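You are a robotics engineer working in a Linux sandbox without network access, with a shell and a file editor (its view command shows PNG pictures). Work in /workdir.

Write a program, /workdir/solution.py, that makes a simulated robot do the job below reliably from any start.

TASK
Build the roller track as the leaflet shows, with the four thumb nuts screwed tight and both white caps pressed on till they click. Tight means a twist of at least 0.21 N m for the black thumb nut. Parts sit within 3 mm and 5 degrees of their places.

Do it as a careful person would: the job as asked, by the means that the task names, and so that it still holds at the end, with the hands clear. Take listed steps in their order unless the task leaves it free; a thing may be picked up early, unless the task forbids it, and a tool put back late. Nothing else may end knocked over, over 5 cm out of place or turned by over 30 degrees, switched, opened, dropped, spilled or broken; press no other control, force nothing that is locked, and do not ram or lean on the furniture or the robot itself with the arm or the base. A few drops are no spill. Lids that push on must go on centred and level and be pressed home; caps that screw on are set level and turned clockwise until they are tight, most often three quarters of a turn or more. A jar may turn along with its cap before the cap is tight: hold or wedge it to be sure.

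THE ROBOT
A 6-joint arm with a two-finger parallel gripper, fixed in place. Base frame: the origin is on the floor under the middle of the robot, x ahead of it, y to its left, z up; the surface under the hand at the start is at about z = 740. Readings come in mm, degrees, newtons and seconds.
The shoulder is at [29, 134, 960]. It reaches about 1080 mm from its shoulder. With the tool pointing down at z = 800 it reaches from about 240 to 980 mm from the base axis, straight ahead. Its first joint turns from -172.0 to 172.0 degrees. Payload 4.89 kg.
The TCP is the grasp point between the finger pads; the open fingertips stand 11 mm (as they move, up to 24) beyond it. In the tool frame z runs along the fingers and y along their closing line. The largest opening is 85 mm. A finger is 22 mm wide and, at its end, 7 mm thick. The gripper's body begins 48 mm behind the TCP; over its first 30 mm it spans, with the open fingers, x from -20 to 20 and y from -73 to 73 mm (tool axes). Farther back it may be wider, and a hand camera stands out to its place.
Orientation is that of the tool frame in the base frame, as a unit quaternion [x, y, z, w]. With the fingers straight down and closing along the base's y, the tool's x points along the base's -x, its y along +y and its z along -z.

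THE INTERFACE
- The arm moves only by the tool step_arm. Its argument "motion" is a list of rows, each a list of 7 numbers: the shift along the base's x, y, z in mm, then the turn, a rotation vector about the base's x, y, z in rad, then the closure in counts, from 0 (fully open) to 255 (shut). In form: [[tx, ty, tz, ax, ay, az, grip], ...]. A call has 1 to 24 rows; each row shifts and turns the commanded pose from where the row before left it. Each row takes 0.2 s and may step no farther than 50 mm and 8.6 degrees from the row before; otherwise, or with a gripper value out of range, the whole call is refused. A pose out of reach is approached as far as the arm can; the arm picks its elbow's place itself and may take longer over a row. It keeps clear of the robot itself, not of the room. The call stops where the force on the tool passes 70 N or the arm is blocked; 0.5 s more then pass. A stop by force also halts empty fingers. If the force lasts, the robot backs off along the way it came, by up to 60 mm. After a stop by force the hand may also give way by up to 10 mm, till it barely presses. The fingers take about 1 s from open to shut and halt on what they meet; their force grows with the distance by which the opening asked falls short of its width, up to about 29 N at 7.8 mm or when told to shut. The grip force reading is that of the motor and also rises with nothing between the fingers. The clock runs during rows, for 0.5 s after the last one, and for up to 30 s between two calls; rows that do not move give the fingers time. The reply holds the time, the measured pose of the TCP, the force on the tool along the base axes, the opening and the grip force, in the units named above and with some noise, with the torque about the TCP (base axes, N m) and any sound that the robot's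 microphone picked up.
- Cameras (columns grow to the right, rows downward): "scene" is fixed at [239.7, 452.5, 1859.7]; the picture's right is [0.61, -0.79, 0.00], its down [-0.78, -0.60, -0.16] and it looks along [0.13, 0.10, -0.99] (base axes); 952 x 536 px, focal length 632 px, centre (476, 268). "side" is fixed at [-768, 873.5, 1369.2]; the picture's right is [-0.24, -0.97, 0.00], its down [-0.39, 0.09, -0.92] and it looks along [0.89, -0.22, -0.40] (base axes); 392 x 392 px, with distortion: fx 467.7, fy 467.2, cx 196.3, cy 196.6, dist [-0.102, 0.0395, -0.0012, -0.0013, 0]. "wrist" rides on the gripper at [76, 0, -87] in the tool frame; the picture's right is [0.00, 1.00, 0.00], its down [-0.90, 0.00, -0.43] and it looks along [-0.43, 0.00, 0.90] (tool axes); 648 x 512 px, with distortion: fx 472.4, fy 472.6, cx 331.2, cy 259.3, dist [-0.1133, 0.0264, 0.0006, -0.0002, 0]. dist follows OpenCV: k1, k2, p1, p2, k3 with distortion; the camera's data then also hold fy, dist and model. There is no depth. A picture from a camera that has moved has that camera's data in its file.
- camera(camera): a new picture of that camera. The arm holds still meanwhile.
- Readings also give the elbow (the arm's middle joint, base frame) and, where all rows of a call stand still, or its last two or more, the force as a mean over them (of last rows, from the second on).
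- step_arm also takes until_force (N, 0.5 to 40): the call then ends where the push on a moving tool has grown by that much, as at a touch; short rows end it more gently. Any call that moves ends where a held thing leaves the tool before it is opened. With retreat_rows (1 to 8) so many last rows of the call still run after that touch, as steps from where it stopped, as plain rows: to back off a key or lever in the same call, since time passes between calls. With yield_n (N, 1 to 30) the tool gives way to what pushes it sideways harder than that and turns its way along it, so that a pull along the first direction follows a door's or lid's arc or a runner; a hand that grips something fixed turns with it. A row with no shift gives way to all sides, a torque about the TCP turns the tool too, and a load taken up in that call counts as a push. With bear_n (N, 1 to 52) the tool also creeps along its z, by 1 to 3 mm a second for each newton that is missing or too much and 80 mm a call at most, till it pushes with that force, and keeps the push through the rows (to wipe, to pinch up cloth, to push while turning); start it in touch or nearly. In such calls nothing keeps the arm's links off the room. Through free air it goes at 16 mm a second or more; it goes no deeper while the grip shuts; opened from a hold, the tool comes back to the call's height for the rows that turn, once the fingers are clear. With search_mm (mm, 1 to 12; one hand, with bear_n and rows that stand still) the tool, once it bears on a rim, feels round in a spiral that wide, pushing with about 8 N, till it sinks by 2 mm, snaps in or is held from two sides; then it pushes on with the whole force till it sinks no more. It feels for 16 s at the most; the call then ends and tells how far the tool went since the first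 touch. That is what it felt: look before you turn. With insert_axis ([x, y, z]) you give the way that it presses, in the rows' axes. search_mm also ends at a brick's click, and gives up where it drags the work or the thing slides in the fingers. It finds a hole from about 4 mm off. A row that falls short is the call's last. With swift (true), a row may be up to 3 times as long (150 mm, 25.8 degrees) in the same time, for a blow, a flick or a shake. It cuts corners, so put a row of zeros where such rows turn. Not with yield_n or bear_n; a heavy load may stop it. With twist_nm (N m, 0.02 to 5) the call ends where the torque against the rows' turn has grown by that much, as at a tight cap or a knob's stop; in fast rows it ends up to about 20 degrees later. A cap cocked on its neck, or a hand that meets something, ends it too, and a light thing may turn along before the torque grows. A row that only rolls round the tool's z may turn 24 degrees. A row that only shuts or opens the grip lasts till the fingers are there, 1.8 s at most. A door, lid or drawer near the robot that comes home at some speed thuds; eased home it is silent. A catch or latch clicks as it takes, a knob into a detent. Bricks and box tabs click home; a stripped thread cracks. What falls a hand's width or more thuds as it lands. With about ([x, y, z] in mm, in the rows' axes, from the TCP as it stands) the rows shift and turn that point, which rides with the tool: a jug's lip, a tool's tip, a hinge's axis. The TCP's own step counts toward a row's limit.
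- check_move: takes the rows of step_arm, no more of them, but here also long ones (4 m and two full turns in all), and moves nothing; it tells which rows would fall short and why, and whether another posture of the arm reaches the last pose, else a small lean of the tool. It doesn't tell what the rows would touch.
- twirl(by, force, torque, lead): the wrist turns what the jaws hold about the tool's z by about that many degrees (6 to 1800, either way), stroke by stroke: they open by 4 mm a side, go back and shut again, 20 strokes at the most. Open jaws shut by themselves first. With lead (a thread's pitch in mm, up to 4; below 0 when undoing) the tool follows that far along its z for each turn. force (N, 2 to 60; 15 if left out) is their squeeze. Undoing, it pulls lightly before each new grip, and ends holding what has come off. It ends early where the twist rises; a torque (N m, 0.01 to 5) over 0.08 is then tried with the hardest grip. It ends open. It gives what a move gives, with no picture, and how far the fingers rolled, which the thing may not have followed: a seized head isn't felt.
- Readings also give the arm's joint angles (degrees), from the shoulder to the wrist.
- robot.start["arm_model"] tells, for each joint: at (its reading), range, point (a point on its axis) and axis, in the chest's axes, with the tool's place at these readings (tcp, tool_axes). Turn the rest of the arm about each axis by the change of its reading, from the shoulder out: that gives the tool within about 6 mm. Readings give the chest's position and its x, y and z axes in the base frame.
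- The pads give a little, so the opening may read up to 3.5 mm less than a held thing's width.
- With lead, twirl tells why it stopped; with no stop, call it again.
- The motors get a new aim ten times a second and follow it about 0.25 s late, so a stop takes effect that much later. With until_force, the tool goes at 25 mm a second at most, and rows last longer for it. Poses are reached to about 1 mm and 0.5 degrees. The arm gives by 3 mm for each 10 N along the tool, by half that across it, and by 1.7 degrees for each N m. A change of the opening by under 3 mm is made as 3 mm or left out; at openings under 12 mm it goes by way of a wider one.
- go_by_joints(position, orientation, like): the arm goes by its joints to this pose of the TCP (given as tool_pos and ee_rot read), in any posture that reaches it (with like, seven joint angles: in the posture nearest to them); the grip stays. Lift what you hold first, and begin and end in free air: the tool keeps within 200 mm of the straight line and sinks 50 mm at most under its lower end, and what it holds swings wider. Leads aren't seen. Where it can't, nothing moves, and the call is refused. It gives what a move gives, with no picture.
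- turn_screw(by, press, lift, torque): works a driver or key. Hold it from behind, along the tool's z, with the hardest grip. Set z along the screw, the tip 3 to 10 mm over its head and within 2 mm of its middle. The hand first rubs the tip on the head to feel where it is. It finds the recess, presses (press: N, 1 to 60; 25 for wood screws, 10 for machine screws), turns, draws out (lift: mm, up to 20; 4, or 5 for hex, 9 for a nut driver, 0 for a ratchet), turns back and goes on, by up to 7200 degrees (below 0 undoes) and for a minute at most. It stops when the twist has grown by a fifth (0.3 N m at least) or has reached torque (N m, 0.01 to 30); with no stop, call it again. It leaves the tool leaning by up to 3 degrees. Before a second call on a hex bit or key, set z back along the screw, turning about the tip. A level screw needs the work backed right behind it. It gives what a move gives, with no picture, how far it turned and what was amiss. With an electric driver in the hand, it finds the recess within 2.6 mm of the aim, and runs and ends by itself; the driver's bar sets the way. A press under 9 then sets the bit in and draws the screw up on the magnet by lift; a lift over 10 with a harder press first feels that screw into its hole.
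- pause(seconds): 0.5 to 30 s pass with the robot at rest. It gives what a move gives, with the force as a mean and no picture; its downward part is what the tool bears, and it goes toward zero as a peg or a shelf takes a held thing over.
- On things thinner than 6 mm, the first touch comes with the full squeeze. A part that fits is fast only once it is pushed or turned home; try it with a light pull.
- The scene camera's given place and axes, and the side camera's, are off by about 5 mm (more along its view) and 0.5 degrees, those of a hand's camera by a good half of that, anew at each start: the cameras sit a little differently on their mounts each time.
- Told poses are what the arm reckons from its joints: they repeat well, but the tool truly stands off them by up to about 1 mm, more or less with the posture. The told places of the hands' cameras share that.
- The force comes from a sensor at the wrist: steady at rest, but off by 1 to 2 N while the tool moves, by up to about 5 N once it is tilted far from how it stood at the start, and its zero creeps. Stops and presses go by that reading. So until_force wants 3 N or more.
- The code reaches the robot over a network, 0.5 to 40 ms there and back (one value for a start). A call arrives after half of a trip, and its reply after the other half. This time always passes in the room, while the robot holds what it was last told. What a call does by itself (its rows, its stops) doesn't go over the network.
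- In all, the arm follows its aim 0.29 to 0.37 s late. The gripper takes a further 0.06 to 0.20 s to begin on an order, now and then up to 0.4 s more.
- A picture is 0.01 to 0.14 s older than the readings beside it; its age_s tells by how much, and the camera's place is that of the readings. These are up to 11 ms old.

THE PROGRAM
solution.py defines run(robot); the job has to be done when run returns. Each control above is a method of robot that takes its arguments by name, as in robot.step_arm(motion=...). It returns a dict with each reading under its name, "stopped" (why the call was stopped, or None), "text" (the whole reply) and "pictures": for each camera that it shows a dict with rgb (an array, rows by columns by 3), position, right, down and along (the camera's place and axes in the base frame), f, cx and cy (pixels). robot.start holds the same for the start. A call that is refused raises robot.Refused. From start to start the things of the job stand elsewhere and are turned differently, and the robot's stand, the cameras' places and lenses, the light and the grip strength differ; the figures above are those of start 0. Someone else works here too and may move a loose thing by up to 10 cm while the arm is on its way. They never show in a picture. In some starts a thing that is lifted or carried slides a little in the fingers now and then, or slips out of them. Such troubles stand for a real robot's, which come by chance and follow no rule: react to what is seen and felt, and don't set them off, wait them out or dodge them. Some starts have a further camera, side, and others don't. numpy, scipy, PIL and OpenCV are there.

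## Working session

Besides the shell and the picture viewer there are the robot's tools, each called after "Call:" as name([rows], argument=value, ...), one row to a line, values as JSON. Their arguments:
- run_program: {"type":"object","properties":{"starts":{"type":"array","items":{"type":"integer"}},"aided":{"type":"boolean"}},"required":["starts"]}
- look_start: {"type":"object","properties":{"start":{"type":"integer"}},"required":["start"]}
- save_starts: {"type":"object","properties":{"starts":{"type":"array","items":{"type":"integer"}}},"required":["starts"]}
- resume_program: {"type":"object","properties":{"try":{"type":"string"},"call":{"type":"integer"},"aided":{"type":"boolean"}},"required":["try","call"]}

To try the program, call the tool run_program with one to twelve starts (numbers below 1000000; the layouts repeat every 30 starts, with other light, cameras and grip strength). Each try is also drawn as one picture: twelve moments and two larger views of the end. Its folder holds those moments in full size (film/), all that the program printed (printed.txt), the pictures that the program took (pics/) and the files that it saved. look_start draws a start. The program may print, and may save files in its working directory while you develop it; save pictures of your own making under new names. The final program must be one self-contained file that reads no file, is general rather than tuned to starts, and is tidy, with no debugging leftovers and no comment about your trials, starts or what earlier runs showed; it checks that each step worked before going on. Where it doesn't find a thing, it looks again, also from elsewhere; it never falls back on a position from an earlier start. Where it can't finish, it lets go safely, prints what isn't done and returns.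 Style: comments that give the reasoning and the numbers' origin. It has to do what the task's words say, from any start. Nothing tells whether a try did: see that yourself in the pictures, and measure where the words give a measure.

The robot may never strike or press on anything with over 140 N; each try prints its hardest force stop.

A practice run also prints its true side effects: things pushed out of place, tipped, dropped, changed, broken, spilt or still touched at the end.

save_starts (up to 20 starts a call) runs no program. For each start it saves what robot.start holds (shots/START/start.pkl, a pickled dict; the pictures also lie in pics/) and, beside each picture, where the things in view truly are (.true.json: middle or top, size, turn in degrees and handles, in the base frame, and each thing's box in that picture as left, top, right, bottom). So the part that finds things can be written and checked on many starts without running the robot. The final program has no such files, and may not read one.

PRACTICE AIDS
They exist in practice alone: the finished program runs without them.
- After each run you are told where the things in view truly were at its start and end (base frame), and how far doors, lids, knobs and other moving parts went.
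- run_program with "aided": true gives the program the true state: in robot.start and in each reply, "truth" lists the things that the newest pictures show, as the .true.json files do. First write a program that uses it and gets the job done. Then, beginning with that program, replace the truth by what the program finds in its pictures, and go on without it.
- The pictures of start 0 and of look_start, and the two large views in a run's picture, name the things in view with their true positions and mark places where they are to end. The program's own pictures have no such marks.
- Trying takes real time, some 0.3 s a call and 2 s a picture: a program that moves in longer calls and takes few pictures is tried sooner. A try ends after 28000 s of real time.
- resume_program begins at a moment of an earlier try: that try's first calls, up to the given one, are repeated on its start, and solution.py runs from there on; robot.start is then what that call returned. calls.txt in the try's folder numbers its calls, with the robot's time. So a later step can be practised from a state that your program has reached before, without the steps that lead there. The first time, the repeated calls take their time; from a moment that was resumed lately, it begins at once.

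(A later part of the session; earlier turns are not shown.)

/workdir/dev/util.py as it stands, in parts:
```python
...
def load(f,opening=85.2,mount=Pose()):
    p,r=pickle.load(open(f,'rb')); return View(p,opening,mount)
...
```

View /tmp/a.png

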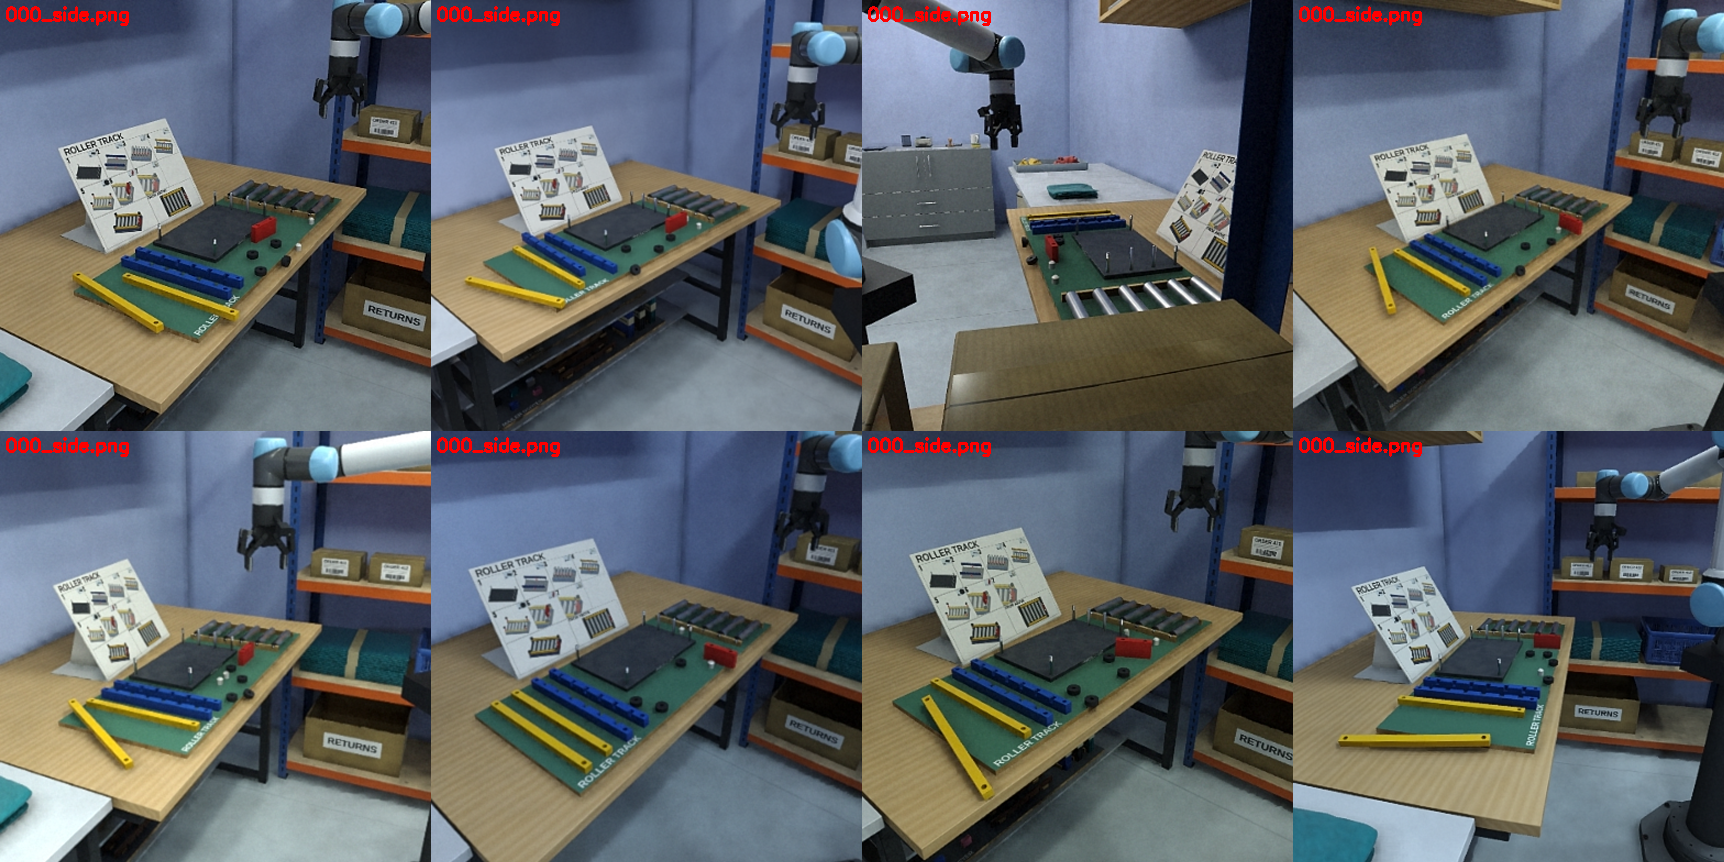

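```bash
cd /workdir; python - <<'E'
import pickle,numpy as np
for s in range(40):
    st=pickle.load(open(f'shots/{s}/start.pkl','rb')); p=np.array(st['tool_pos']); c=np.sqrt(.5)
    print(s,np.round([c*(p[0]-p[1]),c*(p[0]+p[1]),p[2]]),st['joint angles'],st['ee_rot'],st['chest position'],st['arm_model']['point'][0])
E
python -c "
import pickle; p,r=pickle.load(open('/workdir/runs/004_start0/s0.pkl','rb')); print({k:v for k,v in p.items() if k!='rgb'}, r)"
```

```text
0 [ 170.  500. 1077.] [13.0, -4.1, 0.0, 103.7, 99.6, 90.1, 13.0] [-0.001, 1.0, 0.0, 0.0] [0.1, -0.1, 960.0] [60.0, 0.0, 0.0]
1 [ 253.  459. 1080.] [1.5, -5.3, 0.0, 104.3, 99.0, 90.0, 1.5] [0.0, 1.0, 0.0, 0.0] [-0.3, 0.0, 960.0] [60.0, 0.0, 0.0]
2 [ 149.  474. 1086.] [13.6, -8.8, 0.0, 106.5, 97.8, 90.0, 13.5] [0.0, 1.0, 0.0, 0.001] [-0.1, 0.0, 960.0] [60.0, 0.0, 0.0]
3 [-293.  392. 1036.] [72.8, -1.6, 0.0, 107.3, 105.7, 90.1, 72.9] [0.001, 1.0, -0.001, 0.0] [-0.2, -0.0, 960.0] [60.0, 0.0, 0.0]
4 [-115.  564. 1081.] [47.6, 5.5, 0.0, 93.3, 98.8, 90.0, 47.6] [0.0, 1.0, 0.0, 0.0] [0.1, 0.1, 960.0] [60.0, 0.0, 0.0]
5 [  32.  555. 1025.] [31.0, 2.8, 0.0, 104.6, 107.5, 90.0, 31.0] [0.0, 1.0, 0.0, 0.0] [0.1, -0.1, 960.1] [60.0, 0.0, 0.0]
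6 [-129.  589. 1086.] [48.9, 9.3, 0.0, 88.3, 97.6, 90.0, 48.9] [0.0, 1.0, 0.0, 0.0] [-0.0, -0.3, 960.1] [60.0, 0.0, 0.0]
7 [-295.  376. 1007.] [73.9, -1.6, 0.0, 111.9, 110.3, 90.0, 73.9] [0.0, 1.0, 0.0, 0.0] [-0.1, -0.1, 959.9] [60.0, 0.0, 0.0]
8 [ 274.  470. 1060.] [0.5, -2.2, 0.0, 104.4, 102.3, 89.9, 0.4] [-0.001, 1.0, 0.001, 0.001] [0.0, 0.0, 960.2] [60.0, 0.0, 0.0]
9 [-196.  396. 1081.] [60.6, -11.4, 0.0, 109.2, 97.9, 90.0, 60.6] [0.0, 1.0, 0.0, 0.0] [-0.1, 0.1, 959.9] [60.0, 0.0, 0.0]
10 [-399.  436. 1019.] [80.2, 13.7, 0.0, 93.0, 106.6, 90.0, 80.2] [0.0, 1.0, 0.0, 0.0] [0.2, 0.1, 959.8] [60.0, 0.0, 0.0]
11 [ 140.  422. 1099.] [10.5, -16.9, 0.0, 110.6, 93.8, 90.0, 10.5] [0.0, 1.0, 0.0, 0.001] [-0.0, 0.0, 960.1] [60.0, 0.0, 0.0]
12 [ -88.  558. 1076.] [44.6, 3.9, 0.0, 95.9, 99.7, 90.0, 44.6] [-0.001, 1.0, 0.0, 0.0] [-0.2, -0.2, 960.1] [60.0, 0.0, 0.0]
13 [ 267.  528. 1031.] [5.6, 5.6, 0.0, 100.7, 106.3, 90.0, 5.7] [0.001, 1.0, 0.0, 0.0] [0.1, 0.2, 960.0] [60.0, 0.0, 0.0]
14 [ 173.  607. 1055.] [18.6, 10.8, 0.0, 91.1, 102.0, 90.0, 18.5] [0.0, 1.0, 0.0, 0.001] [0.0, 0.0, 960.0] [60.0, 0.0, 0.0]
15 [ 324.  457. 1030.] [-4.7, 1.0, 0.0, 105.7, 106.7, 90.0, -4.7] [0.0, 1.0, 0.0, 0.0] [0.1, -0.0, 959.9] [60.0, 0.0, 0.0]
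16 [-301.  362. 1019.] [75.4, -3.1, 0.0, 111.4, 108.2, 90.0, 75.4] [0.0, 1.0, 0.0, 0.0] [0.1, -0.1, 960.2] [60.0, 0.0, 0.0]
17 [-114.  435. 1073.] [48.3, -11.7, 0.0, 110.7, 98.9, 90.1, 48.3] [0.0, 1.0, -0.001, 0.0] [-0.0, 0.1, 960.1] [60.0, 0.0, 0.0]
18 [-437.  422. 1068.] [84.0, 14.9, 0.0, 83.9, 98.9, 90.0, 84.0] [0.0, 1.0, 0.001, 0.0] [0.1, 0.1, 960.0] [60.0, 0.0, 0.0]
19 [ 327.  509. 1050.] [-0.6, 6.5, 0.0, 96.8, 103.3, 90.0, -0.5] [0.001, 1.0, 0.0, 0.0] [-0.1, -0.1, 960.0] [60.0, 0.0, 0.0]
20 [  51.  631. 1094.] [31.0, 11.2, 0.0, 84.8, 96.0, 90.0, 31.1] [0.001, 1.0, 0.0, 0.0] [-0.1, 0.0, 960.1] [60.0, 0.0, 0.0]
21 [ 125.  604. 1022.] [22.9, 10.4, 0.0, 96.5, 106.8, 90.0, 23.0] [0.0, 1.0, 0.0, -0.001] [-0.0, -0.1, 960.1] [60.0, 0.0, 0.0]
22 [-297.  486. 1022.] [68.5, 9.1, 0.0, 98.0, 107.1, 90.0, 68.5] [0.0, 1.0, 0.0, 0.0] [0.1, -0.1, 960.0] [60.0, 0.0, 0.0]
23 [-290.  408. 1029.] [71.5, 0.0, 0.0, 106.8, 106.9, 90.0, 71.6] [0.001, 1.0, 0.0, 0.0] [0.1, 0.1, 959.9] [60.0, 0.0, 0.0]
24 [ 309.  548. 1025.] [3.7, 10.7, 0.0, 95.7, 106.4, 90.0, 3.7] [0.0, 1.0, 0.0, 0.0] [-0.2, 0.1, 960.2] [60.0, 0.0, 0.0]
25 [-201.  533. 1099.] [57.2, 5.6, 0.0, 90.6, 96.2, 90.0, 57.1] [-0.001, 1.0, 0.001, 0.0] [-0.0, 0.1, 960.0] [60.0, 0.0, 0.0]
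26 [-338.  410. 1068.] [76.4, 3.6, 0.0, 97.2, 100.8, 90.0, 76.4] [0.0, 1.0, 0.0, 0.0] [0.1, -0.2, 960.1] [60.0, 0.0, 0.0]
27 [-186.  438. 1022.] [57.9, -4.9, 0.0, 112.7, 107.8, 90.0, 57.9] [0.0, 1.0, 0.0, 0.0] [-0.1, 0.0, 959.8] [60.0, 0.0, 0.0]
28 [ 176.  514. 1082.] [13.2, -2.2, 0.0, 101.1, 99.0, 90.0, 13.3] [0.0, 1.0, 0.0, 0.001] [-0.0, 0.2, 960.0] [60.0, 0.0, 0.0]
29 [-260.  389. 1064.] [69.1, -6.1, 0.0, 107.4, 101.3, 90.0, 69.2] [0.0, 1.0, 0.0, 0.0] [0.1, 0.1, 960.0] [60.0, 0.0, 0.0]
30 [  7. 441. 992.] [30.5, -11.9, 0.0, 123.2, 111.2, 90.1, 30.5] [0.0, 1.0, -0.001, 0.0] [0.1, -0.1, 960.1] [60.0, 0.0, 0.0]
31 [-417.  425. 1057.] [82.3, 13.3, 0.0, 87.7, 101.0, 90.0, 82.2] [0.0, 1.0, 0.0, 0.0] [0.0, -0.1, 960.0] [60.0, 0.0, 0.0]
32 [ -55.  484. 1086.] [40.2, -7.6, 0.0, 105.3, 97.6, 90.0, 40.2] [0.0, 1.0, 0.0, -0.001] [-0.0, -0.1, 959.9] [60.0, 0.0, 0.0]
33 [-232.  364. 1057.] [67.0, -11.3, 0.0, 112.8, 101.5, 90.0, 67.0] [0.0, 1.0, 0.0, 0.0] [-0.0, -0.1, 960.2] [60.0, 0.0, 0.0]
34 [-141.  578. 1072.] [50.3, 8.6, 0.0, 91.1, 99.7, 90.1, 50.3] [0.0, 1.0, -0.001, 0.0] [0.1, -0.1, 960.0] [60.0, 0.0, 0.0]
35 [ -88.  587. 1047.] [44.6, 8.5, 0.0, 95.0, 103.4, 89.9, 44.6] [0.0, 1.0, 0.0, -0.001] [-0.1, 0.1, 959.9] [60.0, 0.0, 0.0]
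36 [-66. 460. 994.] [41.5, -7.2, 0.0, 119.1, 111.7, 90.0, 41.5] [0.0, 1.0, -0.001, -0.001] [0.1, -0.0, 960.1] [60.0, 0.0, 0.0]
37 [-270.  411. 1033.] [69.2, -1.6, 0.0, 107.9, 106.3, 90.0, 69.3] [0.0, 1.0, 0.0, 0.0] [-0.0, -0.0, 960.1] [60.0, 0.0, 0.0]
38 [  59.  444. 1089.] [23.1, -15.2, 0.0, 110.9, 95.8, 90.0, 23.0] [-0.001, 1.0, 0.001, 0.0] [0.0, -0.0, 959.7] [60.0, 0.0, 0.0]
39 [  38.  541. 1009.] [29.9, 1.6, 0.0, 108.4, 110.0, 90.0, 29.8] [0.0, 1.0, 0.0, 0.0] [-0.1, 0.1, 960.1] [60.0, 0.0, 0.0]
{'position': array([ 107. ,  754.7, 1189.7]), 'right': array([-0.6629,  0.7487, -0.004 ]), 'down': array([0.7176, 0.6368, 0.2822]), 'along': array([ 0.2138,  0.1842, -0.9593]), 'f': 472.4, 'cx': 331.2, 'cy': 259.3, 'fy': 472.6, 'dist': array([-0.1133,  0.0264,  0.0006, -0.0002,  0.    ]), 'model': 'radial', 'age_s': 0.032} {'stopped': None, 'text': 'taken', 'taken': ''}
```

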